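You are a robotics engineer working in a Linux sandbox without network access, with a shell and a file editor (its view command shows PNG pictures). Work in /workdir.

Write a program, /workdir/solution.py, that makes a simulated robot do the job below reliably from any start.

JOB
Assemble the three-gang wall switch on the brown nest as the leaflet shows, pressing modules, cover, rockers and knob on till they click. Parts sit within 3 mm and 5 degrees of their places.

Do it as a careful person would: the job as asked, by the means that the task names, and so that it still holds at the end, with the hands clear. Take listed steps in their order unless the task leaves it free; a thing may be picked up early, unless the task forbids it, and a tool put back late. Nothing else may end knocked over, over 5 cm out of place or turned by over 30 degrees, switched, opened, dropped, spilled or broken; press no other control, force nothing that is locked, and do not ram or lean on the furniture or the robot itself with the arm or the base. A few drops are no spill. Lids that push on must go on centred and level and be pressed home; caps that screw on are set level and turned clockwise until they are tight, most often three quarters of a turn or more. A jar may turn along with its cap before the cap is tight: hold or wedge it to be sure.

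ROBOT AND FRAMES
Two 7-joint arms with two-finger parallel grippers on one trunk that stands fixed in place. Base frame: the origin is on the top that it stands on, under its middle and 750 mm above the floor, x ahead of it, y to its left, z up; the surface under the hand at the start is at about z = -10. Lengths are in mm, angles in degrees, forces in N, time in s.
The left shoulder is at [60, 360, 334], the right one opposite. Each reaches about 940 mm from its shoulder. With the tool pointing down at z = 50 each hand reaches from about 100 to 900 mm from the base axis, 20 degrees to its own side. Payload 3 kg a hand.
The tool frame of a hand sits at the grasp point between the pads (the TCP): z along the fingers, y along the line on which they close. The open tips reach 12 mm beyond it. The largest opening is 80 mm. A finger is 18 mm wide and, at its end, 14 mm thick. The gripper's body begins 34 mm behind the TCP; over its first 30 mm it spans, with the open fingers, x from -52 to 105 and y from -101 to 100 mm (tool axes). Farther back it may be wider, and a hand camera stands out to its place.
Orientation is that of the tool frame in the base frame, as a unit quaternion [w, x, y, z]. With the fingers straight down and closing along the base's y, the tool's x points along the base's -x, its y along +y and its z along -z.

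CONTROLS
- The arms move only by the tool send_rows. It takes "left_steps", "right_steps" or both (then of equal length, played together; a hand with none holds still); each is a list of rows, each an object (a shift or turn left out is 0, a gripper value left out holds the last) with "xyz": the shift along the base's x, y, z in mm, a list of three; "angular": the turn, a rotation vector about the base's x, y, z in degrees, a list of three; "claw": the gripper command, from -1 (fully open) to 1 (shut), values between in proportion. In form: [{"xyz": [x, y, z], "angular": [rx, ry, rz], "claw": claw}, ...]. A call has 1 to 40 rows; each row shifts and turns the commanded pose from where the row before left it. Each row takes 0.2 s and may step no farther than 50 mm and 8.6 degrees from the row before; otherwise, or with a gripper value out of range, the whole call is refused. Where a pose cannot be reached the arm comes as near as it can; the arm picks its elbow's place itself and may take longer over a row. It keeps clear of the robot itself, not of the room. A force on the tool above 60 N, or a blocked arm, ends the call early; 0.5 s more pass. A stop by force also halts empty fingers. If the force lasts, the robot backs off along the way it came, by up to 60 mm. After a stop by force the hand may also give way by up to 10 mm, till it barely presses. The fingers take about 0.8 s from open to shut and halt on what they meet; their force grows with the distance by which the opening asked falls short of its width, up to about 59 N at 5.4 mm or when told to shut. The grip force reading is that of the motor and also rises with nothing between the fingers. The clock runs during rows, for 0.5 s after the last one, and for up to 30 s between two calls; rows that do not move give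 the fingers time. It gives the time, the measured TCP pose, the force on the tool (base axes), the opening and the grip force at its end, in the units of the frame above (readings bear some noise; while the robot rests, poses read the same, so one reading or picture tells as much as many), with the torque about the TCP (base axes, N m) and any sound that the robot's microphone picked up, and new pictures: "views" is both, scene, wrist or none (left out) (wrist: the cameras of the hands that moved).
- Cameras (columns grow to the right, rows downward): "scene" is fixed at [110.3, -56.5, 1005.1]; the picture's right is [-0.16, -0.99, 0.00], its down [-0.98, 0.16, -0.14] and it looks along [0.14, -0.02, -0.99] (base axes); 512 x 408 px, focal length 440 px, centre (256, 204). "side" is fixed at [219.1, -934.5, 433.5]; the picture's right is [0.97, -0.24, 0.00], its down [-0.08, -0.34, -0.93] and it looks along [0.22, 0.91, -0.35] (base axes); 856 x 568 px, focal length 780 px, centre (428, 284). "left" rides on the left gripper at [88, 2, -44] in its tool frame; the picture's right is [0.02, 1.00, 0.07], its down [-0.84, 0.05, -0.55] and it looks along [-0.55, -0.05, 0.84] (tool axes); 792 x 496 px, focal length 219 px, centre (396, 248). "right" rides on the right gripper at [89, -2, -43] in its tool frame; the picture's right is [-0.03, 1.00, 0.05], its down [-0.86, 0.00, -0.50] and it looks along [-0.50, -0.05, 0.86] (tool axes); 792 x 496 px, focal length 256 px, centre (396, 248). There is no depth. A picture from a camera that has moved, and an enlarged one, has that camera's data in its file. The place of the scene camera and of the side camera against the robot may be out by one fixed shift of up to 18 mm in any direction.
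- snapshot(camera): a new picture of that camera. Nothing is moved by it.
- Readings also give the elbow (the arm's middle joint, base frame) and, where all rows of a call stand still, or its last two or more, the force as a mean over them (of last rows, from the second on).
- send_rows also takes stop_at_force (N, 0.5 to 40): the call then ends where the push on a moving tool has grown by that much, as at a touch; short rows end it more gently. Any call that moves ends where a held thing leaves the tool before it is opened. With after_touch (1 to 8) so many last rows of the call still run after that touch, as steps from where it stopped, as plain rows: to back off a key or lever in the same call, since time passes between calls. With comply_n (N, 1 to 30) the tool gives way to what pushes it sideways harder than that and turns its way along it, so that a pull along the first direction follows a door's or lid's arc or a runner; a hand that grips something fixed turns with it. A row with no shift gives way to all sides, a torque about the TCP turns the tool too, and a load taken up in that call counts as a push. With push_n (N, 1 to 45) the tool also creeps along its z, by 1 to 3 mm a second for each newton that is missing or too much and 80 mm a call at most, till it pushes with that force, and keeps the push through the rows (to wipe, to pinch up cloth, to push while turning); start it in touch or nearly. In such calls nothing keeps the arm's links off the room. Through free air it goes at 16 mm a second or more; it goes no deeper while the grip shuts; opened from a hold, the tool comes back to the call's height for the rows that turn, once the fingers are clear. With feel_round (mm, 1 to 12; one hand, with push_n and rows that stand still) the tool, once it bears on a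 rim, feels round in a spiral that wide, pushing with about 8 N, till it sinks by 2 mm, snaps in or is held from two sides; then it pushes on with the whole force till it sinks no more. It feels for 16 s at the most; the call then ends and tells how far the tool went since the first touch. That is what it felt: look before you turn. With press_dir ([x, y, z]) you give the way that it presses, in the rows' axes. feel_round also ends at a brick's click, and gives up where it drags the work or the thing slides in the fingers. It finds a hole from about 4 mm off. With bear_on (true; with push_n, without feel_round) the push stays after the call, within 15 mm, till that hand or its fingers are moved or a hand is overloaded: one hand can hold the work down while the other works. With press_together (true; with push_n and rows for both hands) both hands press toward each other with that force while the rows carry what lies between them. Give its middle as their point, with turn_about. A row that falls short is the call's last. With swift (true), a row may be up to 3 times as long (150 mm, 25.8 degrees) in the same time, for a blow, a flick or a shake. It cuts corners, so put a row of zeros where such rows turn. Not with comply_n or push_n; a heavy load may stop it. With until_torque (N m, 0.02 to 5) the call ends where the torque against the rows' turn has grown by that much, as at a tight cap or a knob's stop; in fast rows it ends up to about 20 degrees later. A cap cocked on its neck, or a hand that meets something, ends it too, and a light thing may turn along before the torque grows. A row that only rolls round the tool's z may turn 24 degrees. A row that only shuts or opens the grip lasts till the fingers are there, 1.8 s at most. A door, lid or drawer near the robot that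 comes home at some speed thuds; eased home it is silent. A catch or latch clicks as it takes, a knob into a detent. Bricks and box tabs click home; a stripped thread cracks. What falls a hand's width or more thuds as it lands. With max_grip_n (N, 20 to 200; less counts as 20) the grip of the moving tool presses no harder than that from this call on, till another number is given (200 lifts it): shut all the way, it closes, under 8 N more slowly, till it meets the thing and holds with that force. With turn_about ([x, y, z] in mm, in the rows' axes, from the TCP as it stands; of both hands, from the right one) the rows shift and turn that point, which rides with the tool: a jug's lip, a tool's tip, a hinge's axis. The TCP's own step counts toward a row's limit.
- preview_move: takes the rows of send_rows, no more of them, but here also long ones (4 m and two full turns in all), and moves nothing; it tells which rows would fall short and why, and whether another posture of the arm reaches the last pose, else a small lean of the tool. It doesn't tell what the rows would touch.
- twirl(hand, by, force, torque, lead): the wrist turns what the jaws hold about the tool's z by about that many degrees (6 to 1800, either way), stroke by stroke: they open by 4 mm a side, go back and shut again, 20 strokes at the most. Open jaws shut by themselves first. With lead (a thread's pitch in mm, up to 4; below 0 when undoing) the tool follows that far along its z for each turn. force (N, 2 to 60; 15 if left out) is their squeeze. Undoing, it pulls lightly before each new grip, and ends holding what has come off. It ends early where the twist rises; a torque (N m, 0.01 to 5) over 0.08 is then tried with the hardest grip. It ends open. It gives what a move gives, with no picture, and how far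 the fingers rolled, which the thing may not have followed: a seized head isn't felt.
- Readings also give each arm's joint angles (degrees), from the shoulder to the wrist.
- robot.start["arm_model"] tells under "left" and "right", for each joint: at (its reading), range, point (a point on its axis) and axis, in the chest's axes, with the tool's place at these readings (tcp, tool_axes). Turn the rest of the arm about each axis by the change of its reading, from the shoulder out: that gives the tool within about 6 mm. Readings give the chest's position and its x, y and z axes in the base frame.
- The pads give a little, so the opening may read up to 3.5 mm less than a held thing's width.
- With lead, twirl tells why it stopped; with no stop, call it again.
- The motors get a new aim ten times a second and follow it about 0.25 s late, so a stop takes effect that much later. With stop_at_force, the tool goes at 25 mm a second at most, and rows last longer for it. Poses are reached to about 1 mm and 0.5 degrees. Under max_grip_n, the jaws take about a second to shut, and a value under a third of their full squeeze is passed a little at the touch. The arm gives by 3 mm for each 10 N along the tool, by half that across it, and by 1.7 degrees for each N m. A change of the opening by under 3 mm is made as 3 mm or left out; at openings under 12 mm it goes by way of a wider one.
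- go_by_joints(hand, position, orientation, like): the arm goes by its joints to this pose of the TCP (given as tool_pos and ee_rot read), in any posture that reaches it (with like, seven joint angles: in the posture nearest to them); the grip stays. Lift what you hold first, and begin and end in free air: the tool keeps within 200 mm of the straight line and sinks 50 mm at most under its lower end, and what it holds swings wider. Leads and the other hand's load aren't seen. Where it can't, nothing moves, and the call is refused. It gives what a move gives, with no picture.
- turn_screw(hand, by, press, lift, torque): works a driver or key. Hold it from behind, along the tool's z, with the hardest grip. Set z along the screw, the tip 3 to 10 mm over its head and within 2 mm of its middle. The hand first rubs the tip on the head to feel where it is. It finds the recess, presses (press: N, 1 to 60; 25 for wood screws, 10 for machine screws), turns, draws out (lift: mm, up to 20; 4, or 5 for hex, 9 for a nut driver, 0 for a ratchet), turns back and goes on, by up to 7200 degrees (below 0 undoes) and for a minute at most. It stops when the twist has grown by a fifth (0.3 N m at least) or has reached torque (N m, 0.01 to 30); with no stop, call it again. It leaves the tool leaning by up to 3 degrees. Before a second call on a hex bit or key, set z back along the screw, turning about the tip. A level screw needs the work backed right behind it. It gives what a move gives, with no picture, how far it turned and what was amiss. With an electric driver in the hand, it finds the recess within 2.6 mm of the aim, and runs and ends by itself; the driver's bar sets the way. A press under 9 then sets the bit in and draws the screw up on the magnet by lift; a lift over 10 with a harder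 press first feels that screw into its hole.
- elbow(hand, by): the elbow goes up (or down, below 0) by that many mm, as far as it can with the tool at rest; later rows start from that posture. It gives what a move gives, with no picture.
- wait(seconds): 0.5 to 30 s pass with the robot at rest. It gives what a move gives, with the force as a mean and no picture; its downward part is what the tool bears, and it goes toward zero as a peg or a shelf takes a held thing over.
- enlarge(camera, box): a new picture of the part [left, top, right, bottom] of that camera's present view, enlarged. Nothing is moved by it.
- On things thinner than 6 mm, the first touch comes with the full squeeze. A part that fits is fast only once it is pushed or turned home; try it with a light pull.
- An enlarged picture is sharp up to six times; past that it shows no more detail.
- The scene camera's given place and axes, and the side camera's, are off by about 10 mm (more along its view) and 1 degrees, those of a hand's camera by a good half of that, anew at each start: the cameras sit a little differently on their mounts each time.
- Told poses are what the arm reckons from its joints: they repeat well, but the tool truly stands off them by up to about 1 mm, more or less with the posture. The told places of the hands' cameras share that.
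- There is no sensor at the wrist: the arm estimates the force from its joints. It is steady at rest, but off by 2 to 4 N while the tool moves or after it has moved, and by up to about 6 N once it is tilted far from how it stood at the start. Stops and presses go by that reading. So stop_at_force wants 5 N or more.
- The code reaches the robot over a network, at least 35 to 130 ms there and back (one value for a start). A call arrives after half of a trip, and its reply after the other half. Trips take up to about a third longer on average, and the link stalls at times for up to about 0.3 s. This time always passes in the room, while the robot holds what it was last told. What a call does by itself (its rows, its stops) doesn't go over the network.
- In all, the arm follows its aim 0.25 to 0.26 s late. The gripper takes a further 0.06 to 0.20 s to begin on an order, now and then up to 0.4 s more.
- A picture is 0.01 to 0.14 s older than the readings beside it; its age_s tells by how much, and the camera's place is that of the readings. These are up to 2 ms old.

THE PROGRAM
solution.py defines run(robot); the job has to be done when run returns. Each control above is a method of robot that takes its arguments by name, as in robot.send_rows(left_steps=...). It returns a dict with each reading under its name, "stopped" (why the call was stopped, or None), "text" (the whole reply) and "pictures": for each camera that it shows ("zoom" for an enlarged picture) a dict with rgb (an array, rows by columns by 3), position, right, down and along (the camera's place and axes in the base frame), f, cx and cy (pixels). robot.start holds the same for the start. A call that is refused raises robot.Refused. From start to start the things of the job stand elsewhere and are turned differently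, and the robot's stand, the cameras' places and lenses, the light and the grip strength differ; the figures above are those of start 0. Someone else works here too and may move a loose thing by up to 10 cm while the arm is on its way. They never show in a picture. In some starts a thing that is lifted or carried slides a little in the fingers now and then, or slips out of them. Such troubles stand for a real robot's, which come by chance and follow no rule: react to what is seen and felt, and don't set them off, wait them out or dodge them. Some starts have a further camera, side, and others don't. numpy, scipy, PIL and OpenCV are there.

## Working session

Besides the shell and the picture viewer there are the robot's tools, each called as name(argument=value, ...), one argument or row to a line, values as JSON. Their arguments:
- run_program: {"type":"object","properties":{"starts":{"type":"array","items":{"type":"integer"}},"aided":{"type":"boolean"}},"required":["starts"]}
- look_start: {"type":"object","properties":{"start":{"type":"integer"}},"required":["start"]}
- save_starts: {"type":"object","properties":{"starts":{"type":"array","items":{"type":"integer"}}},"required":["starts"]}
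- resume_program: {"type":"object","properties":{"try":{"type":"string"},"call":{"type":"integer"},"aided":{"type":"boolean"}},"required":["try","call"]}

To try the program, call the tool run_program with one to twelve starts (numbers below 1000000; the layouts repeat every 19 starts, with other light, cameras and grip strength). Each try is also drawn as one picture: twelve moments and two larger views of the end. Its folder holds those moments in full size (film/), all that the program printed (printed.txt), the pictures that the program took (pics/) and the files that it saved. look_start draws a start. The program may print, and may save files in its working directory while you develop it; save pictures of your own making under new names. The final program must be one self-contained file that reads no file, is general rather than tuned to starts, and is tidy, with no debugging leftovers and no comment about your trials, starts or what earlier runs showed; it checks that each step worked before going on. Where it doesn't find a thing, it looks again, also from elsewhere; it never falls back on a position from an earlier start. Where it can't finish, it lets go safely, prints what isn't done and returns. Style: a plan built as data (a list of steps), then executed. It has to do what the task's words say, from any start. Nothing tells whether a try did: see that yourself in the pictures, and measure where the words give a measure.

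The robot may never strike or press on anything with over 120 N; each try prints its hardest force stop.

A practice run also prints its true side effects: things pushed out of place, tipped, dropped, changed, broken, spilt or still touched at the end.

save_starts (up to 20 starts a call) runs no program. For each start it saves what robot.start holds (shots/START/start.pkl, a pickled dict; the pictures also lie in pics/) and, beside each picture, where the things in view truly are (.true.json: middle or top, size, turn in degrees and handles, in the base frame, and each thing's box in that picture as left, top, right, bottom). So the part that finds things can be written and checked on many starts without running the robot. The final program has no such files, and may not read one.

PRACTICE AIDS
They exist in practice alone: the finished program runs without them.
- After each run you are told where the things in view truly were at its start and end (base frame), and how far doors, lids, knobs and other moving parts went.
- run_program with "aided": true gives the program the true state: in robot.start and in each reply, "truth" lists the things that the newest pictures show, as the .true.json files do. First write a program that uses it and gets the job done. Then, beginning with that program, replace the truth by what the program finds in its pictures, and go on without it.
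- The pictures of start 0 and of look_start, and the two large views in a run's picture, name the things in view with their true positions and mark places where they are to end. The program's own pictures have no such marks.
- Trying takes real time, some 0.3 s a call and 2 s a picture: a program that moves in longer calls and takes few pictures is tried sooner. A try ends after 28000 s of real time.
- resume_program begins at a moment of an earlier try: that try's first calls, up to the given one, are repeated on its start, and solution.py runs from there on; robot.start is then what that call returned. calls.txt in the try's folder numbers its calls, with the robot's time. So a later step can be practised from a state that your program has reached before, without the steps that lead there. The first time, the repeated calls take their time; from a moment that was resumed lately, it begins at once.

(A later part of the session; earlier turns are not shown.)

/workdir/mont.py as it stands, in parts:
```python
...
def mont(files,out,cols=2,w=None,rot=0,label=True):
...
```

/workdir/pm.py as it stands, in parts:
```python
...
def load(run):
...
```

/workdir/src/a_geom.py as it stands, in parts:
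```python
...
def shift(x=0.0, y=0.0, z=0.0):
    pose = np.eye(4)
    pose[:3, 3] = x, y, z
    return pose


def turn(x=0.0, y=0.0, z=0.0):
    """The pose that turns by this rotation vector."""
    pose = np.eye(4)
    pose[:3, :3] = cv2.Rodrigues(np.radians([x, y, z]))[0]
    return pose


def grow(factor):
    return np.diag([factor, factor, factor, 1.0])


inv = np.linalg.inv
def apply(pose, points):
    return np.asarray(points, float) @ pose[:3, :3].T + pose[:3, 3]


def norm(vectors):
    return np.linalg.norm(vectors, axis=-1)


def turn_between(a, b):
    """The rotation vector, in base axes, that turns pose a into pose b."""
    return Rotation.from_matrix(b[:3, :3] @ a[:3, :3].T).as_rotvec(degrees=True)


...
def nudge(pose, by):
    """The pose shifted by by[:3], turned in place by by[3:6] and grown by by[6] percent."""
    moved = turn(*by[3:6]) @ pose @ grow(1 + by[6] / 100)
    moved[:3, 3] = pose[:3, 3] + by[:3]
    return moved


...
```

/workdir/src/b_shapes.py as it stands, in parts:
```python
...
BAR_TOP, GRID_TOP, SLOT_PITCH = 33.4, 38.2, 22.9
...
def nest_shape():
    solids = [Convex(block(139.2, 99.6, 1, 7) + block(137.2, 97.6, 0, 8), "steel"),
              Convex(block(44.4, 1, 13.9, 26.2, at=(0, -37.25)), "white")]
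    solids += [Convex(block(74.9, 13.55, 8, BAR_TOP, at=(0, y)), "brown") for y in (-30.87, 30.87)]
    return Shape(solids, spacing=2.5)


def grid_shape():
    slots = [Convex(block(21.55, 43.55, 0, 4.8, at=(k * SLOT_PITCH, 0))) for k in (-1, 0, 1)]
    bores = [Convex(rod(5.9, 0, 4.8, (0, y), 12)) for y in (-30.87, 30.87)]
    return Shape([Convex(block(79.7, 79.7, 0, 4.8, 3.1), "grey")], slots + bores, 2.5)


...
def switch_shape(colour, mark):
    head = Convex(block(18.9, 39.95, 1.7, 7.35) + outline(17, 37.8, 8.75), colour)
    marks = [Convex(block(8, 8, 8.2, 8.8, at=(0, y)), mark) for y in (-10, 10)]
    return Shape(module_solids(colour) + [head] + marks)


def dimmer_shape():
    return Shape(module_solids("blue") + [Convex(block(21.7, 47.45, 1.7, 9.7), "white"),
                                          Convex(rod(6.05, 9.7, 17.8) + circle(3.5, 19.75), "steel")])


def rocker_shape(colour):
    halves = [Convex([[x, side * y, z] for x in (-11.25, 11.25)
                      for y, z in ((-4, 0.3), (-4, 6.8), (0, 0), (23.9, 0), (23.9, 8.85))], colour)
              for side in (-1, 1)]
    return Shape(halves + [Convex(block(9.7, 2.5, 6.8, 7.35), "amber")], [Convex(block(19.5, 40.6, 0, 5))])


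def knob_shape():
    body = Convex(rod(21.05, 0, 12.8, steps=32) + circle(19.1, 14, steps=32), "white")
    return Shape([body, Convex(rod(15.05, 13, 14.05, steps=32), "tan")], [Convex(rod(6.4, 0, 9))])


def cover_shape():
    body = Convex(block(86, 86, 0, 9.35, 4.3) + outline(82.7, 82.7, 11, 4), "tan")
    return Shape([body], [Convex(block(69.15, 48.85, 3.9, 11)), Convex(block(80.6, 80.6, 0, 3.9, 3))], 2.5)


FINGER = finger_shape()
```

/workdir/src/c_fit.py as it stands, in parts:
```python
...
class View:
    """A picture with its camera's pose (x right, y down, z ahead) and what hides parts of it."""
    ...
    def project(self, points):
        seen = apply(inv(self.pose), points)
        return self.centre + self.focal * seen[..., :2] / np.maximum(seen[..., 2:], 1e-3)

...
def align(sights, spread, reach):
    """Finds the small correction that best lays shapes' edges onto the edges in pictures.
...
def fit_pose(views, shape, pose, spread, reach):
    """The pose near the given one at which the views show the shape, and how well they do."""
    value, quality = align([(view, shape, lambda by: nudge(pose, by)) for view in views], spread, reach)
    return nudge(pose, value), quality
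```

```bash
cd /workdir && cat dev.py pm.py mont.py devlib.py exp4.py
```

```text
import glob, pickle, sys, time
for _f in sorted(glob.glob('/workdir/src/*.py')): exec(compile(open(_f).read(),_f,'exec'))
from mont import mont
np.set_printoptions(precision=2,suppress=True,linewidth=200)
def toolpose(read,h):
    q=read[h+'_ee_rot'];T=np.eye(4);T[:3,:3]=Rotation.from_quat(q[1:]+q[:1]).as_matrix();T[:3,3]=read[h+'_tool_pos'];return T
def campose(p):
    T=np.eye(4);T[:3,:3]=Rotation.from_matrix(np.stack([p['right'],p['down'],p['along']],1)).as_matrix();T[:3,3]=p['position'];return T
def overlay(view,items,crop=True,up=1,gain=1.0,pad=20):
    im=np.clip(view.rgb*float(gain),0,255).astype(np.uint8)
    if up!=1: im=cv2.resize(im,None,fx=up,fy=up,interpolation=cv2.INTER_CUBIC)
    P=[]
    for shape,pose in items:
        pr=EdgeProbe(view,shape,pose,1,0.12)
        if not len(pr.points): continue
        pl,su=pr.nearest(np.zeros(len(pr.points)),max(0.2,0.8/pr.scale))
        px=(pr.pixels+.5)*up-.5;P.append(px)
        for (u,v),s in zip(px,su): cv2.circle(im,(int(u*16),int(v*16)),20,(0,255,255) if s>.4 else (255,0,255),-1,cv2.LINE_AA,4)
    if crop and P:
        P=np.vstack(P);a=np.maximum(P.min(0)-pad,0).astype(int);b=(P.max(0)+pad).astype(int);im=im[a[1]:b[1],a[0]:b[0]]
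    return im
def sample_ids(shape):
    """(body, i, j, share) for each edge sample"""
    out=[];pts=[]
    for k,body in enumerate(shape.solids+shape.holes):
        for ends,pair in body.edges:
            a,b=body.points[ends];n=int(norm(b-a)/shape.spacing+0.6)
            for s in (np.arange(n)+.5)/max(n,1): out.append((k,ends[0],ends[1],s));pts.append(a+s*(b-a))
    pts=np.array(pts);real=np.ones(len(pts),bool)
    for h in shape.holes: real&=h.distance(pts)>-0.02
    return [o for o,r in zip(out,real) if r]
def pts_of(shape,ids):
    B=shape.solids+shape.holes
    return np.array([B[k].points[i]*(1-s)+B[k].points[j]*s for k,i,j,s in ids])
def fit_params(make,par,free,groups,widths=(0.8,0.5,0.35,0.25,0.2,0.15),prior=1.5):
    """groups: dict(sights=[(view,pose_at)],value,spread). joint GN over shape parameters"""
    par=dict(par);p0=dict(par)
    for width in widths:
        shape=make(**par);ids=sample_ids(shape);P0=pts_of(shape,ids)
        D=[(pts_of(make(**{**par,k:par[k]+.01}),ids)-P0) for k in free]
        n=len(free)+sum(len(g['spread']) for g in groups);H=np.zeros((n,n));b=np.zeros(n);o=len(free);Q=[]
        for i,k in enumerate(free): H[i,i]+=1/prior**2;b[i]+=(p0[k]-par[k])/prior**2
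        for g in groups:
            sp=np.maximum(np.array(g['spread'],float),1e-4);m=len(sp);g['o']=o
            for view,pose_at in g['sights']:
                T=pose_at(g['value']);pr=EdgeProbe(view,shape,T,3*width,0.12)
                if not len(pr.points): continue
                J=np.zeros((len(pr.points),n))
                for i in range(m): J[:,o+i]=100*pr.moves(pose_at(g['value']+.01*np.eye(m)[i]))
                base=pr.points
                for i in range(len(free)):
                    pr.points=base+D[i][pr.index];J[:,i]=100*pr.moves(T)
                pl,su=pr.nearest(np.zeros(len(base)),width);w=pr.weight*su/(4*width**2)
                H+=(J.T*w)@J;b+=(J.T*w)@pl;Q.append(pr.weight@su/pr.weight.sum())
            for i in range(m): H[o+i,o+i]+=1/sp[i]**2;b[o+i]-=g['value'][i]/sp[i]**2
            o+=m
        x=np.linalg.solve(H,b)
        for i,k in enumerate(free): par[k]+=x[i]
        for g in groups: g['value']=g['value']+x[g['o']:g['o']+len(g['spread'])]
    sd=np.sqrt(np.diag(np.linalg.inv(H)))
    print('Q %.2f'%np.mean(Q),', '.join(f'{k}={par[k]:.2f}'+(f'(±{sd[i]:.2f})' if sd[i]>.08 else '') for i,k in enumerate(free)))
    return par
from dev import *
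import inspect, os
def finger():
    def prof(hw,top):
        return [(s*x,z) for s in(-1,1) for x,z in [(hw,top)]+[(hw-4.12+4.12*np.cos(a),11.94-4.12+4.12*np.sin(a)) for a in np.linspace(0,np.pi/2,5)]]
    pad=[[x,y,z] for x,z in prof(8.71,-5.53) for y in(-.03,9.46)]
    back=[[x,y,z] for x,z in prof(8.77,-5.53) for y in(9.46,14.36)]
    shank=[[s*9.03,y,-6] for s in(-1,1) for y in(7.99,15.6)]+[[s*10.37,y,-24] for s in(-1,1) for y in(18.24,26.11)]
    g1=[[x,y-.03,z] for x,y in((-2.28,0),(2.28,0),(0,1.54)) for z in(-5.53,11.94)]
    g2=[[x,y-.03,3.3+z] for z,y in((-2.28,0),(2.28,0),(0,1.54)) for x in(-8.71,8.71)]
    return Shape([Convex(pad,'black'),Convex(back,'white'),Convex(shank,'white')],[Convex(g1),Convex(g2)],1.0)
FING=finger()
def calib(L,h):
    S=[]
    for l in L:
        if l['tag']=='cal' and l['cam']==h:
            p=l['pic'];M=inv(toolpose(l['read'],h))@campose(p);w=l['read'][h+'_width']
            v=View(p['rgb'],np.eye(4),p['f'],(p['cx']-.5,p['cy']-.5))
            for a in(0,180): S.append((v,FING,lambda by,M=M,w=w,a=a: inv(nudge(M,by))@turn(z=a)@shift(y=w/2)))
    if not S: return None
    by,q=align(S,[14,14,14,1.2,1.2,1.2,0],14)
    return inv(M)@nudge(M,by)
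def load(run):
    L=pickle.load(open(run+'/log.pkl','rb'));T=pickle.load(open(run+'/truth.pkl','rb'))
    cf='/workdir/v/cal_'+os.path.basename(run)+'.pkl'
    if not os.path.exists(cf): pickle.dump({h:calib(L,h) for h in('left','right')},open(cf,'wb'))
    C=pickle.load(open(cf,'rb'))
    for l in L:
        p=l['pic'];h=l['cam'];tp=toolpose(l['read'],h);w=l['read'][h+'_width']
        l['view']=View(p['rgb'],campose(p)@C[h],p['f'],(p['cx']-.5,p['cy']-.5),[(FING,tp@turn(z=a)@shift(y=w/2)) for a in(0,180)])
    return L,T
def defaults(f): return {k:v.default for k,v in inspect.signature(f).parameters.items()}
def switch(bw=19.8,bl=43.4,bz=-18.,cz=-13.,cw=15.,cl=39.,fw=22.4,fl=48.,fz=1.6,tw=18.,tl=42.,tz=7.,uw=15.5,ul=39.5,uz=9.,dw=7.,dl=7.,dy=10.):
    return Shape([Convex(outline(cw,cl,bz)+block(bw,bl,cz,0)),Convex(block(fw,fl,0,fz)),Convex(block(tw,tl,fz,tz)+outline(uw,ul,uz))]+[Convex(block(dw,dl,uz-.6,uz+.05,at=(0,s*dy))) for s in(-1,1)])
def dimmer(bw=19.8,bl=43.4,bz=-18.,cz=-13.,cw=15.,cl=39.,fw=22.4,fl=48.,fz=1.6,tw=22.4,tl=48.,tz=10.,sd=6.,sz=17.,ud=3.,uz=20.):
    return Shape([Convex(outline(cw,cl,bz)+block(bw,bl,cz,0)),Convex(block(fw,fl,0,fz)),Convex(block(tw,tl,fz,tz)),Convex(rod(sd,tz,sz)+circle(ud,uz))])
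def rocker(w=22.4,l=48.,he=9.,hm=7.,dw=11.,dl=2.4,dz=7.4):
    return Shape([Convex([[x,s*y,z] for x in(-w/2,w/2) for y,z in((0,0),(0,hm),(l/2,0),(l/2,he))]) for s in(-1,1)]+[Convex(block(dw,dl,dz-1,dz))])
def knob(d=21.,h=12.5,d2=18.,h2=14.,d3=14.,d0=21.):
    return Shape([Convex(circle(d0,0,steps=32)+circle(d,h,steps=32)+circle(d2,h2,steps=32)),Convex(rod(d3,h2-1,h2+.05,steps=32))])
def cover(w=86.,r=4.,h=9.5,w2=83.,r2=3.,h2=11.,a=68.5,b=49.,u=4.):
    return Shape([Convex(block(w,w,0,h,r)+outline(w2,w2,h2,r2))],[Convex(block(a,b,u,h2)),Convex(block(80.6,80.6,0,u,3))],2.5)
def grid(w=80.,l=80.,r=3.,h=5.,a=20.4,b=44.,p=22.6,d=5.5,y=30.):
    return Shape([Convex(block(w,l,0,h,r))],[Convex(block(a,b,0,h,at=(k*p,0))) for k in(-1,0,1)]+[Convex(rod(d,0,h,(0,s*y),12)) for s in(-1,1)],2.5)
def nest(pw=130.,pl=90.,ph=6.,bw=70.,bl=12.,by=30.,bh=32.,d=4.5,y=30.,z1=35.,d2=1.5,z2=38.,lw=42.,l0=13.,l1=25.):
    return Shape([Convex(block(pw,pl,0,ph))]+[Convex(block(bw,bl,ph,bh,at=(0,s*by))) for s in(-1,1)]+[Convex(rod(d,bh,z1,(0,s*y),10)+circle(d2,z2,(0,s*y),10)) for s in(-1,1)]+[Convex(block(lw,1,l0,l1,at=(0,-by-bl/2+.4)))],spacing=2.5)
MK={'light switch module':switch,'heater switch module':switch,'dimmer module':dimmer,'white rocker':rocker,'red rocker':rocker,'dimmer knob':knob,'cover frame':cover,'grid frame':grid,'nest':nest}
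import sys
from PIL import Image, ImageDraw
def mont(files,out,cols=2,w=None,rot=0,label=True):
    ims=[(Image.open(f).convert('RGB') if isinstance(f,str) else Image.fromarray(f)) for f in files]
    if rot: ims=[i.rotate(rot,expand=True) for i in ims]
    if w: ims=[i.resize((w,int(i.height*w/i.width)),Image.LANCZOS) for i in ims]
    W=max(i.width for i in ims);H=max(i.height for i in ims)
    rows=(len(ims)+cols-1)//cols
    M=Image.new('RGB',(W*cols,H*rows))
    d=ImageDraw.Draw(M)
    for k,i in enumerate(ims):
        M.paste(i,((k%cols)*W,(k//cols)*H))
        if label is True and isinstance(files[k],str): d.text(((k%cols)*W+3,(k//cols)*H+3),files[k].split('/')[-1],fill=(255,255,0))
        elif isinstance(label,list): d.text(((k%cols)*W+3,(k//cols)*H+3),label[k],fill=(255,255,0))
    M.save(out)
if __name__=='__main__':
    out,cols,w,rot=sys.argv[1],int(sys.argv[2]),int(sys.argv[3]),int(sys.argv[4])
    mont(sys.argv[5:],out,cols,w or None,rot)
import numpy as np, pickle, time
from scipy.spatial.transform import Rotation as Rot
np.set_printoptions(precision=2,suppress=True,linewidth=200)
def rq(q): return Rot.from_quat([q[1],q[2],q[3],q[0]]).as_matrix()
def rv(v): return Rot.from_rotvec(np.asarray(v,float),degrees=True).as_matrix()
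DOWN=np.diag([-1.,1,-1])
def ori(yaw=0,tilt=0,roll=0): return rv([0,0,yaw])@DOWN@rv([0,tilt,0])@rv([roll,0,0])
class Dev:
    def __init__(s,robot):
        s.r=robot; s.last=robot.start; s.log=[]; s.n=0
    def pose(s,h): return np.array(s.last[h+'_tool_pos']),rq(s.last[h+'_ee_rot'])
    def rows(s,h,p,R,step=40,ang=8):
        p0,R0=s.pose(h)
        d=np.asarray(p,float)-p0; w=Rot.from_matrix(R@R0.T).as_rotvec(degrees=True)
        n=int(max(1,np.ceil(np.linalg.norm(d)/step),np.ceil(np.linalg.norm(w)/ang)))
        return [dict(xyz=(d/n).tolist(),angular=(w/n).tolist()) for _ in range(n)]
    def send(s,h,rows,**kw):
        for i in range(0,len(rows),40):
            s.last=s.r.send_rows(**{h+'_steps':rows[i:i+40]},**kw); s.n+=1
            if s.last['stopped']: print('STOP',s.last['stopped']); break
        return s.last
    def go(s,h,p,R=None,claw=None,step=40,ang=8,**kw):
        if R is None: R=s.pose(h)[1]
        rows=s.rows(h,p,R,step,ang)
        if claw is not None: rows[0]['claw']=claw
        s.send(h,rows,**kw)
        p1,R1=s.pose(h)
        if 0: print('go',h,np.array(p),'err',p1-p,Rot.from_matrix(R1@R.T).as_rotvec(degrees=True),'F',s.last[h+'_ft_force'],'w',s.last[h+'_width'],'q',s.last[h+'_joint angles'],'t',s.last['clock'])
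    def grip(s,h,w,**kw):
        s.send(h,[dict(claw=float(1-w/40)),{},{}],**kw)
        if 0: print('grip',w,s.last[h+'_width'],s.last[h+'_finger_force'])
    def shot(s,cam,tag,pt=None,rad=None,box=None):
        if pt is None and box is None:
            r=s.r.snapshot(camera=cam); p=r['pictures'][cam]; s.cam=getattr(s,'cam',{}); s.cam[cam]=p
        else:
            if box is None:
                c=s.camera(cam); d=np.asarray(pt,float)-c['position']; z=d@c['along']
                u=c['cx']+c['f']*(d@c['right'])/z; v=c['cy']+c['f']*(d@c['down'])/z; a=c['f']*rad/z
                H,W=c['rgb'].shape[:2]
                box=[int(max(0,u-a)),int(max(0,v-a)),int(min(W,u+a)),int(min(H,v+a))]
            r=s.r.enlarge(camera=cam,box=box); p=r['pictures']['zoom']
        s.n+=1
        s.log.append(dict(tag=tag,cam=cam,pic=p,box=box,read={k:v for k,v in s.last.items() if k not in('pictures','arm_model')}))
        return r
    def camera(s,cam):
        c=dict(s.r.start['pictures'][cam])
        if cam in('left','right'):
            p0=np.array(s.r.start[cam+'_tool_pos']);R0=rq(s.r.start[cam+'_ee_rot']);p,R=s.pose(cam);M=R@R0.T
            c['position']=p+M@(c['position']-p0)
            for k in('right','down','along'): c[k]=M@c[k]
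        return c
    def save(s): pickle.dump(s.log,open('log.pkl','wb'))
def run(robot):
    d=Dev(robot); h='right'
    def show(t): print(t,d.last[h+'_tool_pos'],d.last[h+'_ee_rot'],d.last[h+'_joint angles'],d.last[h+'_ft_force'],d.last['clock'])
    d.go('left',[400,330,380],ori(0)); d.go('left',[250,620,380],ori(45))
    d.go(h,[400,-330,300],ori(0)); d.go(h,[350,-60,100],ori(0)); show('arr')
    for k in range(3): d.send(h,[{}]); show('zero')
    for s in([.3,0,0],[.3,0,0],[0,.3,0],[0,-.6,0],[0,0,.5],[1,1,0],[0,0,-20]):
        d.send(h,[dict(xyz=s)]); show(s)
    d.send(h,[{}]); show('zero')
    d.send(h,[dict(angular=[.5,0,0])]); show('ang')
    d.send(h,[dict(xyz=[0,0,-10])],stop_at_force=8); show('sf')
    d.last=robot.wait(seconds=1); show('wait')
    d.go(h,[350,-60,150],ori(0))
    def quat(R): q=Rot.from_matrix(R).as_quat(); return [q[3],q[0],q[1],q[2]]
    R=ori(-90,62)
    t=time.time(); r=robot.preview_move(right_steps=d.rows(h,[350,-60,120],R)); print(r['text'],time.time()-t)
    d.go(h,[350,-60,120],R); show('tilt'); d.send(h,[{}]); show('zero'); d.send(h,[{}]*5); show('zero5')
    d.go(h,[350,-60,150],ori(0)); show('back')
    for like in([0,0,40,150,0,30,40],[80,0,-40,150,0,30,40],[80,60,-70,150,60,30,40]):
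        t=time.time()
        try: d.last=robot.go_by_joints(hand=h,position=[350,-100,150],orientation=quat(ori(0)),like=like)
        except robot.Refused as e: print(e)
        show('gbj'); print(time.time()-t)
        d.go(h,[350,-100,100],ori(0)); show('down'); d.send(h,[{}]*10); show('zero10')
    print(d.last['text'][-400:])
    for p,R in(([120,-60,30],ori(0)),([90,-87,20],ori(90)),([90,-87,20],ori(0)),([60,0,200],ori(90)),([117,-494,30],ori(-67,35)),([200,300,30],ori(0))):
        p0,R0=d.pose(h)
        r=robot.preview_move(right_steps=[dict(xyz=(p-p0).tolist(),angular=Rot.from_matrix(R@R0.T).as_rotvec(degrees=True).tolist())]); print(p,r['text'])
    d.go(h,[360,-200,60],ori(0),claw=1); d.go(h,[360,-200,8],ori(0)); show('pre')
    d.send(h,[dict(xyz=[0,0,-1])]*12,stop_at_force=6); show('touch'); print(d.last['text'][:200])
    d.send(h,[{}]*2); show('zero')
    d.send(h,[dict(xyz=[0,0,-3])]); show('3')
    d.send(h,[{}]*2); show('zero')
    d.send(h,[dict(xyz=[0,0,-3])]); show('3')
    d.send(h,[{}]*8,push_n=45); show('push'); print(d.last['text'][:200],[k for k in d.last])
    d.send(h,[{}]*2); show('zero')
    d.send(h,[dict(xyz=[0,0,30])]); show('up')
```

View /workdir/start0/pics/000_side.png

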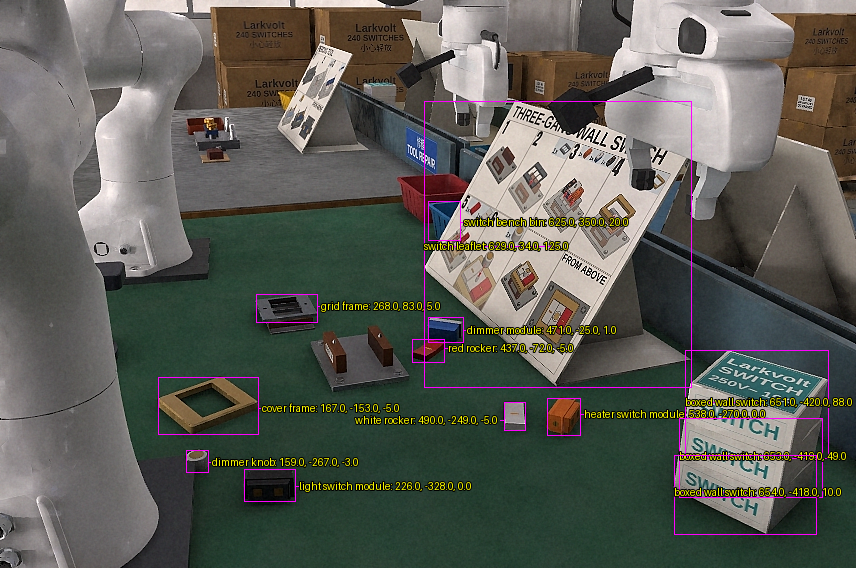

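```bash
cd /workdir && ls v | head -80; ls shots/0 shots/0/pics; python3 -c "
import json,glob
for s in range(19):
    T={}
    for f in glob.glob(f'shots/{s}/pics/*.true.json'):
        j=json.load(open(f))
        if s==0 and 'scene' in f: print(json.dumps(j)[:1800])
"
```

```text
G.pkl
a.png
b.png
cal_005_start0.pkl
cal_005_start10.pkl
cal_005_start15.pkl
cal_005_start4.pkl
cal_006_start1.pkl
cal_006_start10.pkl
cal_006_start11.pkl
cal_006_start14.pkl
cal_006_start2.pkl
cal_006_start3.pkl
cal_006_start5.pkl
cal_006_start6.pkl
scenes0.png
scenes12.png
scenes18.png
scenes6.png
shots/0:
pics
start.pkl

shots/0/pics:
000_left.json
000_left.png
000_left.true.json
000_right.json
000_right.png
000_right.true.json
000_scene.json
000_scene.png
000_scene.true.json
000_side.json
000_side.png
000_side.true.json
{"time_s": 0.0, "things": [{"name": "grid frame", "centre": [268.0, 83.0, 5.0], "size": [74.0, 74.0, 5.0], "yaw": -84.0, "tilt": 0, "foot_top_z": [2.0, 7.0], "box": [161, 178, 200, 217]}, {"name": "light switch module", "centre": [226.0, -328.0, 0.0], "size": [21.0, 45.0, 25.0], "yaw": 81.0, "tilt": 87, "foot_top_z": [-11.0, 12.0], "box": [351, 178, 364, 198]}, {"name": "dimmer module", "centre": [471.0, -25.0, 1.0], "size": [21.0, 45.0, 35.0], "yaw": -121.0, "tilt": 87, "foot_top_z": [-11.0, 12.0], "box": [207, 97, 224, 119]}, {"name": "heater switch module", "centre": [538.0, -270.0, 0.0], "size": [21.0, 45.0, 25.0], "yaw": 139.0, "tilt": 87, "foot_top_z": [-11.0, 12.0], "box": [301, 57, 320, 75]}, {"name": "cover frame", "centre": [167.0, -153.0, -5.0], "size": [80.0, 80.0, 10.0], "yaw": 119.0, "tilt": 0, "foot_top_z": [-10.0, 1.0], "box": [265, 201, 312, 248]}, {"name": "white rocker", "centre": [490.0, -249.0, -5.0], "size": [21.0, 45.0, 8.0], "yaw": -18.0, "tilt": 0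, "foot_top_z": [-10.0, -1.0], "box": [295, 81, 315, 93]}, {"name": "red rocker", "centre": [437.0, -72.0, -5.0], "size": [21.0, 45.0, 8.0], "yaw": -44.0, "tilt": 0, "foot_top_z": [-10.0, -1.0], "box": [225, 110, 246, 128]}, {"name": "dimmer knob", "centre": [159.0, -267.0, -3.0], "size": [20.0, 20.0, 13.0], "yaw": 29.0, "tilt": 0, "foot_top_z": [-10.0, 3.0], "box": [332, 216, 342, 224]}, {"name": "boxed wall switch", "centre": [651.0, -420.0, 88.0], "size": [89.0, 89.0, 39.0], "yaw": -54.0, "tilt": 0, "foot_top_z": [68.0, 107.0], "box": [346, 0, 392, 23]}, {"name": "switch leaflet", "centre": [629.0, 34.0, 125.0], "size": [426.0, 195.0, 269.0], "yaw": -82.0, "tilt": 0, "foot_top_z": [-10.0, 259.0], "box": [92, 0, 276, 111]}, {"name": "boxed wall switch", "centre": [653.0, -419.0, 49.0], "size": [89.0, 
```

```bash
cd /workdir && cat > t1.py <<'E'
from pm import *
L,T=load('runs/006_start10')
for l in L: print(l['tag'],l['pic']['rgb'].shape,round(l['pic']['f']),l['read']['right_tool_pos'])
ims=[l['pic']['rgb'] for l in L if l['tag'] in('leaflet','p3','p8','leafletfull')]
mont(ims,'v/a.png',2,800,180,False)
E
python3 t1.py; python3 -c "
import json,glob
for s in range(19):
    T={}
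    for f in glob.glob(f'shots/{s}/pics/*.true.json'):
        for t in json.load(open(f))['things']: T[t['name']]=t
    print(s,' '.join(f\"{n[:2]+n.split()[-1][0]}({T[n]['centre'][0]:.0f},{T[n]['centre'][1]:.0f},{T[n]['yaw']:.0f})\" for n in ['grid frame','light switch module','dimmer module','heater switch module','cover frame','white rocker','red rocker','dimmer knob','switch leaflet'] if n in T))
"
```

```text
calfull (496, 792, 3) 267 [340.0, -189.7, 380.9]
cal (496, 792, 3) 1067 [340.0, -189.7, 380.9]
cal (496, 792, 3) 1141 [340.0, -189.7, 380.9]
cal (496, 792, 3) 919 [340.0, -189.7, 380.9]
survey (496, 792, 3) 267 [380.0, 59.7, 380.1]
survey (496, 792, 3) 267 [380.0, -199.6, 380.4]
survey (496, 792, 3) 267 [380.0, -460.7, 379.7]
leafletfull (496, 792, 3) 267 [477.8, -131.5, 344.4]
leaflet (496, 792, 3) 411 [477.8, -131.5, 344.4]
p3 (496, 792, 3) 1454 [477.8, -131.5, 344.4]
p8 (496, 792, 3) 1557 [477.8, -131.5, 344.4]
0 grf(268,83,-84) lim(226,-328,81) dim(471,-25,-121) hem(538,-270,139) cof(167,-153,119) whr(490,-249,-18) rer(437,-72,-44) dik(159,-267,29) swl(629,34,-82)
1 grf(264,208,-87) lim(301,-232,-170) dim(531,-249,7) hem(172,-296,-30) cof(174,33,-50) whr(270,-68,-19) rer(108,-131,-78) dik(438,-195,125) swl(569,30,-89)
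2 grf(235,166,-95) lim(464,-96,-48) dim(440,-320,154) hem(383,-50,165) cof(375,156,9) whr(220,-210,159) rer(160,-57,92) dik(204,-92,69) swl(601,22,-87)
3 grf(285,180,-89) lim(385,-210,-162) dim(267,-181,14) hem(359,-117,-12) cof(179,111,-116) whr(432,-143,162) rer(271,-374,-48) dik(165,-208,32) swl(644,2,-86)
4 grf(267,53,-85) lim(86,-87,-115) dim(365,-9,1) hem(379,-259,87) cof(387,90,50) whr(434,-110,-143) rer(178,-157,137) dik(299,-391,168) swl(629,-59,-90)
5 grf(282,128,-90) lim(359,-324,-70) dim(280,-135,-158) hem(233,-88,-67) cof(469,213,101) whr(464,-257,154) rer(449,-333,133) dik(494,-111,-156) swl(628,-110,-91)
6 grf(207,181,-84) lim(180,-111,-88) dim(394,-204,-23) hem(249,-358,154) cof(356,150,-169) whr(307,-266,148) rer(79,-187,9) dik(172,18,-74) swl(557,-55,-93)
7 grf(284,61,-96) lim(420,-28,10) dim(331,-298,-157) hem(220,-386,-112) cof(416,76,-65) whr(238,-259,-86) rer(296,-445,115) dik(151,-204,14) swl(615,-137,-94)
8 grf(290,150,-87) lim(255,-178,-3) dim(378,-241,-113) hem(282,-325,-123) cof(419,130,-128) whr(447,-90,-71) rer(433,-368,64) dik(217,-58,29) swl(649,-31,-89)
9 grf(270,188,-84) lim(134,-180,86) dim(312,-180,7) hem(502,-274,-20) cof(388,194,-44) whr(281,-294,62) rer(270,2,164) dik(375,-79,3) swl(649,56,-81)
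10 grf(261,87,-92) lim(241,-71,96) dim(288,-179,41) hem(406,-258,-28) cof(168,20,-130) whr(366,-421,62) rer(290,-350,-8) dik(121,-151,-142) swl(568,-142,-96)
11 grf(231,128,-88) lim(348,-168,-149) dim(192,41,-65) hem(345,-238,-163) cof(366,255,-101) whr(183,-370,-64) rer(202,-101,-30) dik(161,-174,-42) swl(575,-65,-68)
12 grf(312,143,-87) lim(268,-245,-146) dim(387,-261,-38) hem(443,-171,106) cof(471,226,-130) whr(298,57,-93) rer(332,-341,174) dik(454,89,5) swl(652,-57,-92)
13 grf(286,156,-90) lim(372,-311,-39) dim(240,-113,46) hem(149,141,-162) cof(427,142,-102) whr(397,-178,108) rer(184,-13,-34) dik(249,-264,102) swl(639,44,-94)
14 grf(252,-121,-96) lim(212,-237,-31) dim(365,-656,-161) hem(151,-248,-72) cof(113,-145,3) whr(117,-494,-118) rer(162,-645,-83) dik(159,-398,67) swl(439,-354,-105)
15 grf(192,179,-96) lim(156,-11,-109) dim(276,-81,109) hem(239,-140,80) cof(354,229,107) whr(386,23,161) rer(371,-157,-2) dik(280,-297,21) swl(545,74,-87)
16 grf(328,93,-97) lim(238,-301,24) dim(452,-13,-86) hem(283,14,-5) cof(478,102,-142) whr(213,-120,-172) rer(273,-67,-102) dik(480,-127,43) swl(645,-90,-93)
17 grf(286,111,-83) lim(365,130,-55) dim(286,-187,53) hem(432,-192,160) cof(420,245,153) whr(525,-59,-12) rer(460,-34,139) dik(525,-216,-172) swl(654,-61,-90)
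18 grf(281,49,-90) lim(324,-378,157) dim(458,-177,-32) hem(333,-246,-55) cof(417,107,-7) whr(145,-155,-143) rer(219,-107,-178) dik(440,-253,93) swl(616,-176,-93)
```

View /workdir/v/a.png

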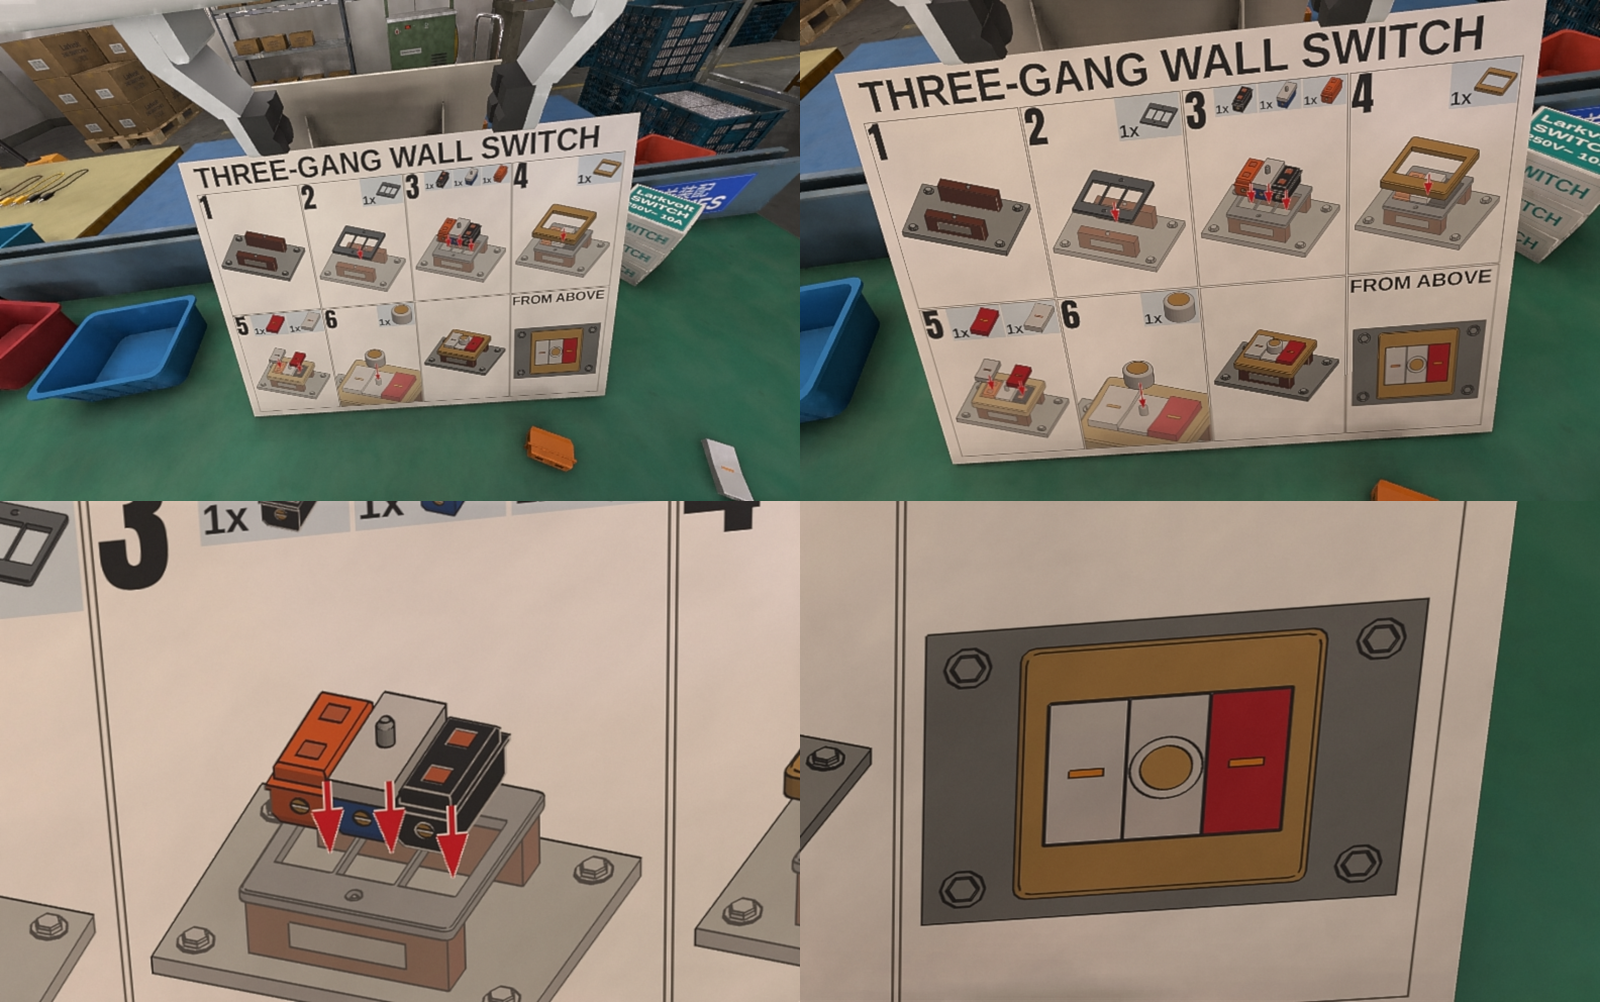

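```bash
cd /workdir && cat > x_hand.py <<'E'
import pickle
np.set_printoptions(precision=2,suppress=True,linewidth=200)
DOWN=np.diag([-1.,1,-1,1])
def pointing(p,yaw=0,tilt=0): return shift(*p)@turn(z=yaw)@DOWN@turn(y=tilt)
def rigid(T):
    T=T.copy();T[:3,:3]/=norm(T[:3,0]);return T
def camera_pose(p):
    T=shift(*p['position']);T[:3,:3]=Rotation.from_matrix(np.stack([p['right'],p['down'],p['along']],1)).as_matrix();return T
def six(T): return np.r_[T[:3,3],Rotation.from_matrix(rigid(T)[:3,:3]).as_rotvec(degrees=True)]
LOG=[]
class H:
    def __init__(s,robot,R,side):
        s.r,s.R,s.side=robot,R,side
        p=robot.snapshot(camera=side)['pictures'][side]
        s.mount=inv(s.pose)@camera_pose(p);s.fix=np.eye(4);s.p=p
    @property
    def pose(s):
        T=shift(*s.R[s.side+'_tool_pos']);T[:3,:3]=Rotation.from_quat(np.roll(s.R[s.side+'_ee_rot'],-1)).as_matrix();return T
    @property
    def width(s): return s.R[s.side+'_width']
    def say(s,t):
        extra={k:v for k,v in s.reply.items() if not k.startswith(('left_','right_','chest')) and k not in('text','pictures','truth','clock') and v}
        print(t,s.pose[:3,3],'F',s.R[s.side+'_ft_force'],'w',s.width,s.R[s.side+'_finger_force'],extra)
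    def send(s,rows,**kw):
        for i in range(0,len(rows),40):
            s.reply=s.r.send_rows(**{s.side+'_steps':rows[i:i+40]},**kw);s.R.update(s.reply)
            if s.reply['stopped']: break
    def move(s,*poses,pace=40,still=1,opening=None,**kw):
        rows=[];a=s.pose
        for b in poses:
            d=b[:3,3]-a[:3,3];w=turn_between(a,b);n=int(max(norm(d)/pace,norm(w)/8))+1
            rows+=[dict(xyz=(d/n).tolist(),angular=(w/n).tolist()) for _ in range(n)];a=b
        if opening is not None: rows[0]['claw']=1-opening/40
        s.send(rows+[{}]*still,**kw)
        if s.reply['stopped']: s.say('stopped')
    def settle(s,T,tol=.3):
        for k in range(4):
            if norm(s.pose[:3,3]-T[:3,3])<tol and norm(turn_between(s.pose,T))<.4: return
            s.move(T,pace=20,still=0)
        if norm(s.pose[:3,3]-T[:3,3])>1: print('unsettled',s.pose[:3,3]-T[:3,3],turn_between(s.pose,T),s.R[s.side+'_joint angles'])
    def travel(s,T,z=150,**kw):
        a=s.pose;b=T.copy();a[2,3]=max(a[2,3],z);b[2,3]=max(b[2,3],z);s.move(a,b,T,**kw)
    def grip(s,w,force=200): s.send([dict(claw=1-w/40),{}],max_grip_n=force)
    def fingers(s,T): return [(FINGER,T@turn(z=a)@shift(y=s.width/2)) for a in(0,180)]
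    def look(s,pts=None,tag=''):
        if pts is None: p=s.r.snapshot(camera=s.side)['pictures'][s.side]
        else:
            v=View(s.p['rgb'],s.pose@s.mount@s.fix,s.p['f'],(s.p['cx'],s.p['cy']));px=v.project(pts)
            half=v.size/2*np.clip((np.ptp(px,axis=0)/v.size).max(),1/6,1);mid=np.clip((px.min(0)+px.max(0))/2,half,v.size-half)
            p=s.r.enlarge(camera=s.side,box=[int(k) for k in np.r_[mid-half,mid+half].round()])['pictures']['zoom']
        C=camera_pose(p);v=View(p['rgb'],C@s.fix,p['f'],(p['cx']-.5,p['cy']-.5),s.fingers(C@inv(s.mount)));v.tool=C@inv(s.mount)
        LOG.append(dict(tag=tag,side=s.side,rgb=v.rgb,pose=v.pose,focal=v.focal,centre=v.centre,tool=v.tool,width=s.width))
        return v
    def at(s,shape,pose,m=8,tag=''):
        c=apply(pose,shape.middle);P=apply(pose,shape.points)
        return s.look(P+(P-c)/norm(P-c)[:,None]*m*1.5,tag)
    def calibrate(s):
        S=[]
        for w,sets in((80,[(0,),(1,)]),(30,[(0,1)])):
            s.grip(w)
            for k in sets:
                P=np.vstack([apply(s.fingers(s.pose)[i][1],FINGER.middle+(FINGER.points-FINGER.middle)*1.7) for i in k])
                v=s.look(P,'cal');v.pose=np.eye(4);v.screens=[]
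                S+=[(v,FINGER,lambda by,T=T:inv(nudge(s.mount,by))@T) for _,T in s.fingers(np.eye(4))]
        by,q=align(S,[14,14,14,1.2,1.2,1.2,0],14);s.fix=inv(s.mount)@nudge(s.mount,by);print('cal',s.side,by,q,s.fix.round(6).tolist())
E
cat > exp5.py <<'E'
def run(robot):
    R=dict(robot.start);L,Rt=H(robot,R,'left'),H(robot,R,'right')
    for h in(L,Rt): T=h.pose;T[2,3]=390;T[0,3]-=30;h.move(T)
    L.move(pointing((380,330,380),0,55));Rt.move(pointing((380,-330,380),0,55))
    L.calibrate();Rt.calibrate()
    L.move(pointing((250,620,380),45));Rt.move(pointing((350,-200,200),0))
E
cat src/a_geom.py src/b_shapes.py src/c_fit.py x_hand.py exp5.py > solution.py; cat t_parts3.py t_parts4.py; python3 -c "
from pm import *
G=pickle.load(open('v/G.pkl','rb'))
print(type(G),len(G))
for k in G:
    print(k if not isinstance(G,dict) else (k,G[k]))
    " 2>&1 | head -40
```

```text
from t_parts2 import *
SC.update({0:.937,4:.9784,15:.9994,10:.9627})
def run2(mk,fixed,scale_free=False,pre=0,**init):
    par={**defaults(mk),**init};groups=[]
    for s,n,V,P in G[mk.__name__]:
        V=[View(a,b,c,d,[(FING,p) for p in e]) for a,b,c,d,e in V]
        P=P@grow(SC[s]/norm(P[:3,0]));tl=2 if 'module' in n else 0
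        if pre: P,q=fit_pose(V,mk(**par),P,[pre,pre,4,0,0,10,0],pre)
        groups.append(dict(s=s,sights=[(v,lambda by,P=P:nudge(P,by)) for v in V],spread=[3,3,3,tl,tl,3,3 if scale_free else 0],value=np.zeros(7)))
    print(mk.__name__,end=' ');free=[k for k in par if k not in fixed]
    par=fit_params(mk,par,free,groups,(2.5,2,2,1.5,1.5,1,1,.8,.6,.5,.4) if pre else (1,.8,.6,.5,.4),prior=5 if pre else 1.5)
    print([(g['s'],round(norm(g['sights'][0][1](g['value'])[:3,0]),4),round(g['sights'][0][1](g['value'])[2,3],1)) for g in groups] if scale_free else '')
    g2=[dict(sights=[(v,lambda by,P=pa(g['value']):nudge(P,by))],spread=[.5,.5,.5,.1,.1,.1,0],value=np.zeros(7)) for g in groups for v,pa in g['sights']]
    par=fit_params(mk,par,free,g2,(.4,.3,.25,.2,.2,.15,.15,.12))
    return par,g2
import io,contextlib
par,g2=run2(nest,[],True,16,pl=100.,bh=33.)
ims=[overlay(g['sights'][0][0],[(nest(**par),g['sights'][0][1](g['value']))],gain=1.5) for g in g2[16:18]]
mont(ims,'v/a.png',2)
for mk,fx in((cover,['w']),(grid,[]),(switch,[]),(dimmer,[]),(rocker,[]),(knob,[])):
    f=io.StringIO()
    with contextlib.redirect_stdout(f): run2(mk,fx,**(dict(bw=20.7,fw=22.) if mk in(switch,dimmer) else {}))
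    print(mk.__name__,f.getvalue().split('\n')[-2])
exec(open('t_parts3.py').read().split('import io')[0])
def nest(pw=138.,pl=100.,c=1.,ph=8.,bw=74.9,bl=13.55,by=30.87,bh=33.3,lw=44.4,l0=14.,l1=26.3,ox=57.,oy=38.,od=15.,oh=9.5):
    return Shape([Convex(block(pw,pl,c,ph-c)+block(pw-2*c,pl-2*c,0,ph))]+[Convex(block(bw,bl,ph,bh,at=(0,s*by))) for s in(-1,1)]+[Convex(block(lw,1,l0,l1,at=(0,-by-bl/2+.4)))]+[Convex(rod(od,ph,oh,(a*ox,b*oy),10)) for a in(-1,1) for b in(-1,1)],spacing=2.5)
par,g2=run2(nest,['c'],False,16)
print([round(float(g['sights'][0][1](g['value'])[2,3]),1) for g in g2[::3]])
<class 'dict'> 7
('switch', [(0, 'light switch module', [(array([[[27, 45, 35],
        [30, 48, 39],
        [31, 49, 39],
        ...,
        [40, 66, 51],
        [41, 67, 52],
        [39, 66, 51]],

       [[31, 49, 39],
        [33, 51, 41],
        [32, 51, 40],
        ...,
        [40, 67, 51],
        [40, 67, 51],
        [38, 65, 49]],

       [[32, 50, 40],
        [32, 50, 41],
        [31, 49, 39],
        ...,
        [39, 66, 50],
        [39, 66, 50],
        [37, 64, 49]],

       ...,

       [[45, 79, 59],
        [43, 77, 57],
        [42, 76, 56],
        ...,
        [47, 81, 61],
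        [47, 82, 62],
        [47, 81, 61]],

       [[44, 80, 59],
        [44, 79, 59],
        [43, 77, 57],
        ...,
        [47, 82, 61],
```

run_program(
  starts=[0],
  aided=true,
)

```text
start 0: the program ran to its end; ended at 18 s after 18 calls; force stops 0; side effects: none; picture: runs/008_start0/film.png
truly, at the start (base frame, mm): grid frame middle [268.0, 83.0, 5.0], turned -84.0 degrees; light switch module middle [226.0, -328.0, 0.0], turned 81.0 degrees; dimmer module middle [471.0, -25.0, 1.0], turned -121.0 degrees; heater switch module middle [538.0, -270.0, 0.0], turned 139.0 degrees; cover frame middle [167.0, -153.0, -5.0], turned 119.0 degrees; white rocker middle [490.0, -249.0, -5.0], turned -18.0 degrees; red rocker middle [437.0, -72.0, -5.0], turned -44.0 degrees; dimmer knob middle [159.0, -267.0, -3.0], turned 29.0 degrees; boxed wall switch middle [651.0, -420.0, 88.0], turned -54.0 degrees; switch leaflet middle [629.0, 34.0, 125.0], turned -82.0 degrees; boxed wall switch middle [653.0, -419.0, 49.0], turned -57.0 degrees; boxed wall switch middle [654.0, -418.0, 10.0], turned -60.0 degrees; switch bench bin middle [625.0, 350.0, 20.0], turned -83.0 degrees
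truly, at the end (base frame, mm): grid frame middle [268.0, 83.0, 5.0], turned -84.0 degrees; light switch module middle [226.0, -328.0, 0.0], turned 81.0 degrees; dimmer module middle [471.0, -25.0, 1.0], turned -121.0 degrees; heater switch module middle [538.0, -270.0, 0.0], turned 139.0 degrees; cover frame middle [167.0, -153.0, -5.0], turned 119.0 degrees; white rocker middle [490.0, -249.0, -5.0], turned -18.0 degrees; red rocker middle [437.0, -72.0, -5.0], turned -44.0 degrees; dimmer knob middle [159.0, -267.0, -3.0], turned 29.0 degrees; switch leaflet middle [629.0, 34.0, 125.0], turned -82.0 degrees; boxed wall switch middle [651.0, -420.0, 88.0], turned -54.0 degrees; boxed wall switch middle [653.0, -419.0, 49.0], turned -57.0 degrees; boxed wall switch middle [654.0, -418.0, 10.0], turned -60.0 degrees
cal left [ 4.37 -6.25  0.17  0.68 -0.02  0.32  0.  ] 0.5505200853166246 [[0.999915, 0.001804, -0.012942, -6.156353], [-0.001806, 0.999998, -0.000166, -4.063931], [0.012941, 0.000189, 0.999916, -1.957282], [0.0, 0.0, 0.0, 1.0]]
cal right [-5.76 -0.34  6.63  0.02  0.83 -0.08  0.  ] 0.6260124414500035 [[0.999997, 0.002207, 0.000391, 0.145867], [-0.002201, 0.999895, -0.014356, 1.6322], [-0.000422, 0.014355, 0.999897, 8.637547], [0.0, 0.0, 0.0, 1.0]]
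```

```bash
cd /workdir && cat > x_common.py <<'E'
FIX=dict(left=np.array([[0.999915, 0.001804, -0.012942, -6.156353], [-0.001806, 0.999998, -0.000166, -4.063931], [0.012941, 0.000189, 0.999916, -1.957282], [0.0, 0.0, 0.0, 1.0]]),right=np.array([[0.999997, 0.002207, 0.000391, 0.145867], [-0.002201, 0.999895, -0.014356, 1.6322], [-0.000422, 0.014355, 0.999897, 8.637547], [0.0, 0.0, 0.0, 1.0]]))
S=.937;TAB=-10.
SH={'grid frame':grid_shape(),'light switch module':switch_shape('black','amber'),'heater switch module':switch_shape('orange','brown'),'dimmer module':dimmer_shape(),'cover frame':cover_shape(),'white rocker':rocker_shape('white'),'red rocker':rocker_shape('red'),'dimmer knob':knob_shape(),'nest':nest_shape()}
START={'grid frame':(268,83,5,-84),'light switch module':(226,-328,0,81),'dimmer module':(471,-25,1,-121),'heater switch module':(538,-270,0,139),'cover frame':(167,-153,-5,119),'white rocker':(490,-249,-5,-18),'red rocker':(437,-72,-5,-44),'dimmer knob':(159,-267,-3,29)}
def guess(n):
    x,y,z,a=START[n]
    return shift(x,y,z)@(turn(z=a+180)@turn(y=87) if 'module' in n else turn(z=a))@grow(S)@shift(*-SH[n].middle)
def hands(robot):
    R=dict(robot.start);o=[H(robot,R,s) for s in('left','right')]
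    for h in o: h.fix=FIX[h.side]
    return o
def truth(h,n):
    r=h.r.snapshot(camera=h.side)
    print('   truth',[(t['name'][:6],t['centre'],t['yaw'],t['tilt']) for t in r['truth'] if t['name'] in n])
def see(h,n,P,spread=(3,3,.5,0,0,4,0),reach=4,extra=()):
    v=h.at(SH[n],P,tag=n);v.screens+=list(extra);Q,q=fit_pose([v],SH[n],P,spread,reach);LOG[-1]['fit']=Q
    print(' see',n,'q %.2f'%q,Q[:3,3]-P[:3,3],turn_between(rigid(P),rigid(Q)));return Q
def save(): pickle.dump(LOG,open('log.pkl','wb'))
E
cat > exp5.py <<'E'
def run(robot):
    L,R=hands(robot);h=R
    N=shift(336,-87,TAB)@turn(z=-88)@grow(S);V=[]
    for p,yaw in(((380,-90,150),0),((340,-50,150),60),((340,-130,150),-60)):
        h.move(pointing(p,yaw));V.append(h.at(SH['nest'],N,15,'nest'))
    N,q=fit_pose(V,SH['nest'],N,[16,16,3,0,0,10,0],18);N,q=fit_pose(V,SH['nest'],N,[3,3,3,0,0,3,2],4);print('nest',q,N.round(5).tolist())
    n='grid frame';P=guess(n)
    G=pointing((0,0,11.94-5),90)
    h.travel(shift(z=35)@rigid(P)@G,120,opening=31*S)
    P=see(h,n,P);T=rigid(P)@G
    h.move(shift(z=12)@T);h.settle(shift(z=12)@T);h.move(T,stop_at_force=8);h.say('down')
    h.grip(0,25);h.say('gripped');h.move(shift(z=70)@T);h.say('lifted')
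    Q=see(h,n,h.pose@inv(G)@grow(S),(2,1,2,3,3,2,0));G=inv(rigid(Q))@h.pose
    seat=rigid(N)@shift(z=BAR_TOP*S)
    h.travel(shift(z=12)@seat@G,80);h.settle(shift(z=8)@seat@G)
    Q=see(h,n,h.pose@inv(G)@grow(S),(2,1,2,3,3,2,0));G=inv(rigid(Q))@h.pose
    N2=see(h,'nest',N,(2,2,.5,0,0,1,0),3,[(SH[n],Q)])
    seat=rigid(N2)@shift(z=BAR_TOP*S)
    h.settle(shift(z=6)@seat@G);h.say('hover');print((seat@G)[:3,3])
    h.move(shift(z=-2)@seat@G,pace=1.5,stop_at_force=8);h.say('placed');h.look(tag='placed')
    h.grip(31*S);h.move(shift(z=40)@h.pose);see(h,n,seat@grow(S),(2,2,2,3,3,2,0));truth(h,[n]);save()
E
cat src/a_geom.py src/b_shapes.py src/c_fit.py x_hand.py x_common.py exp5.py > solution.py
```

```text
(no output)
```

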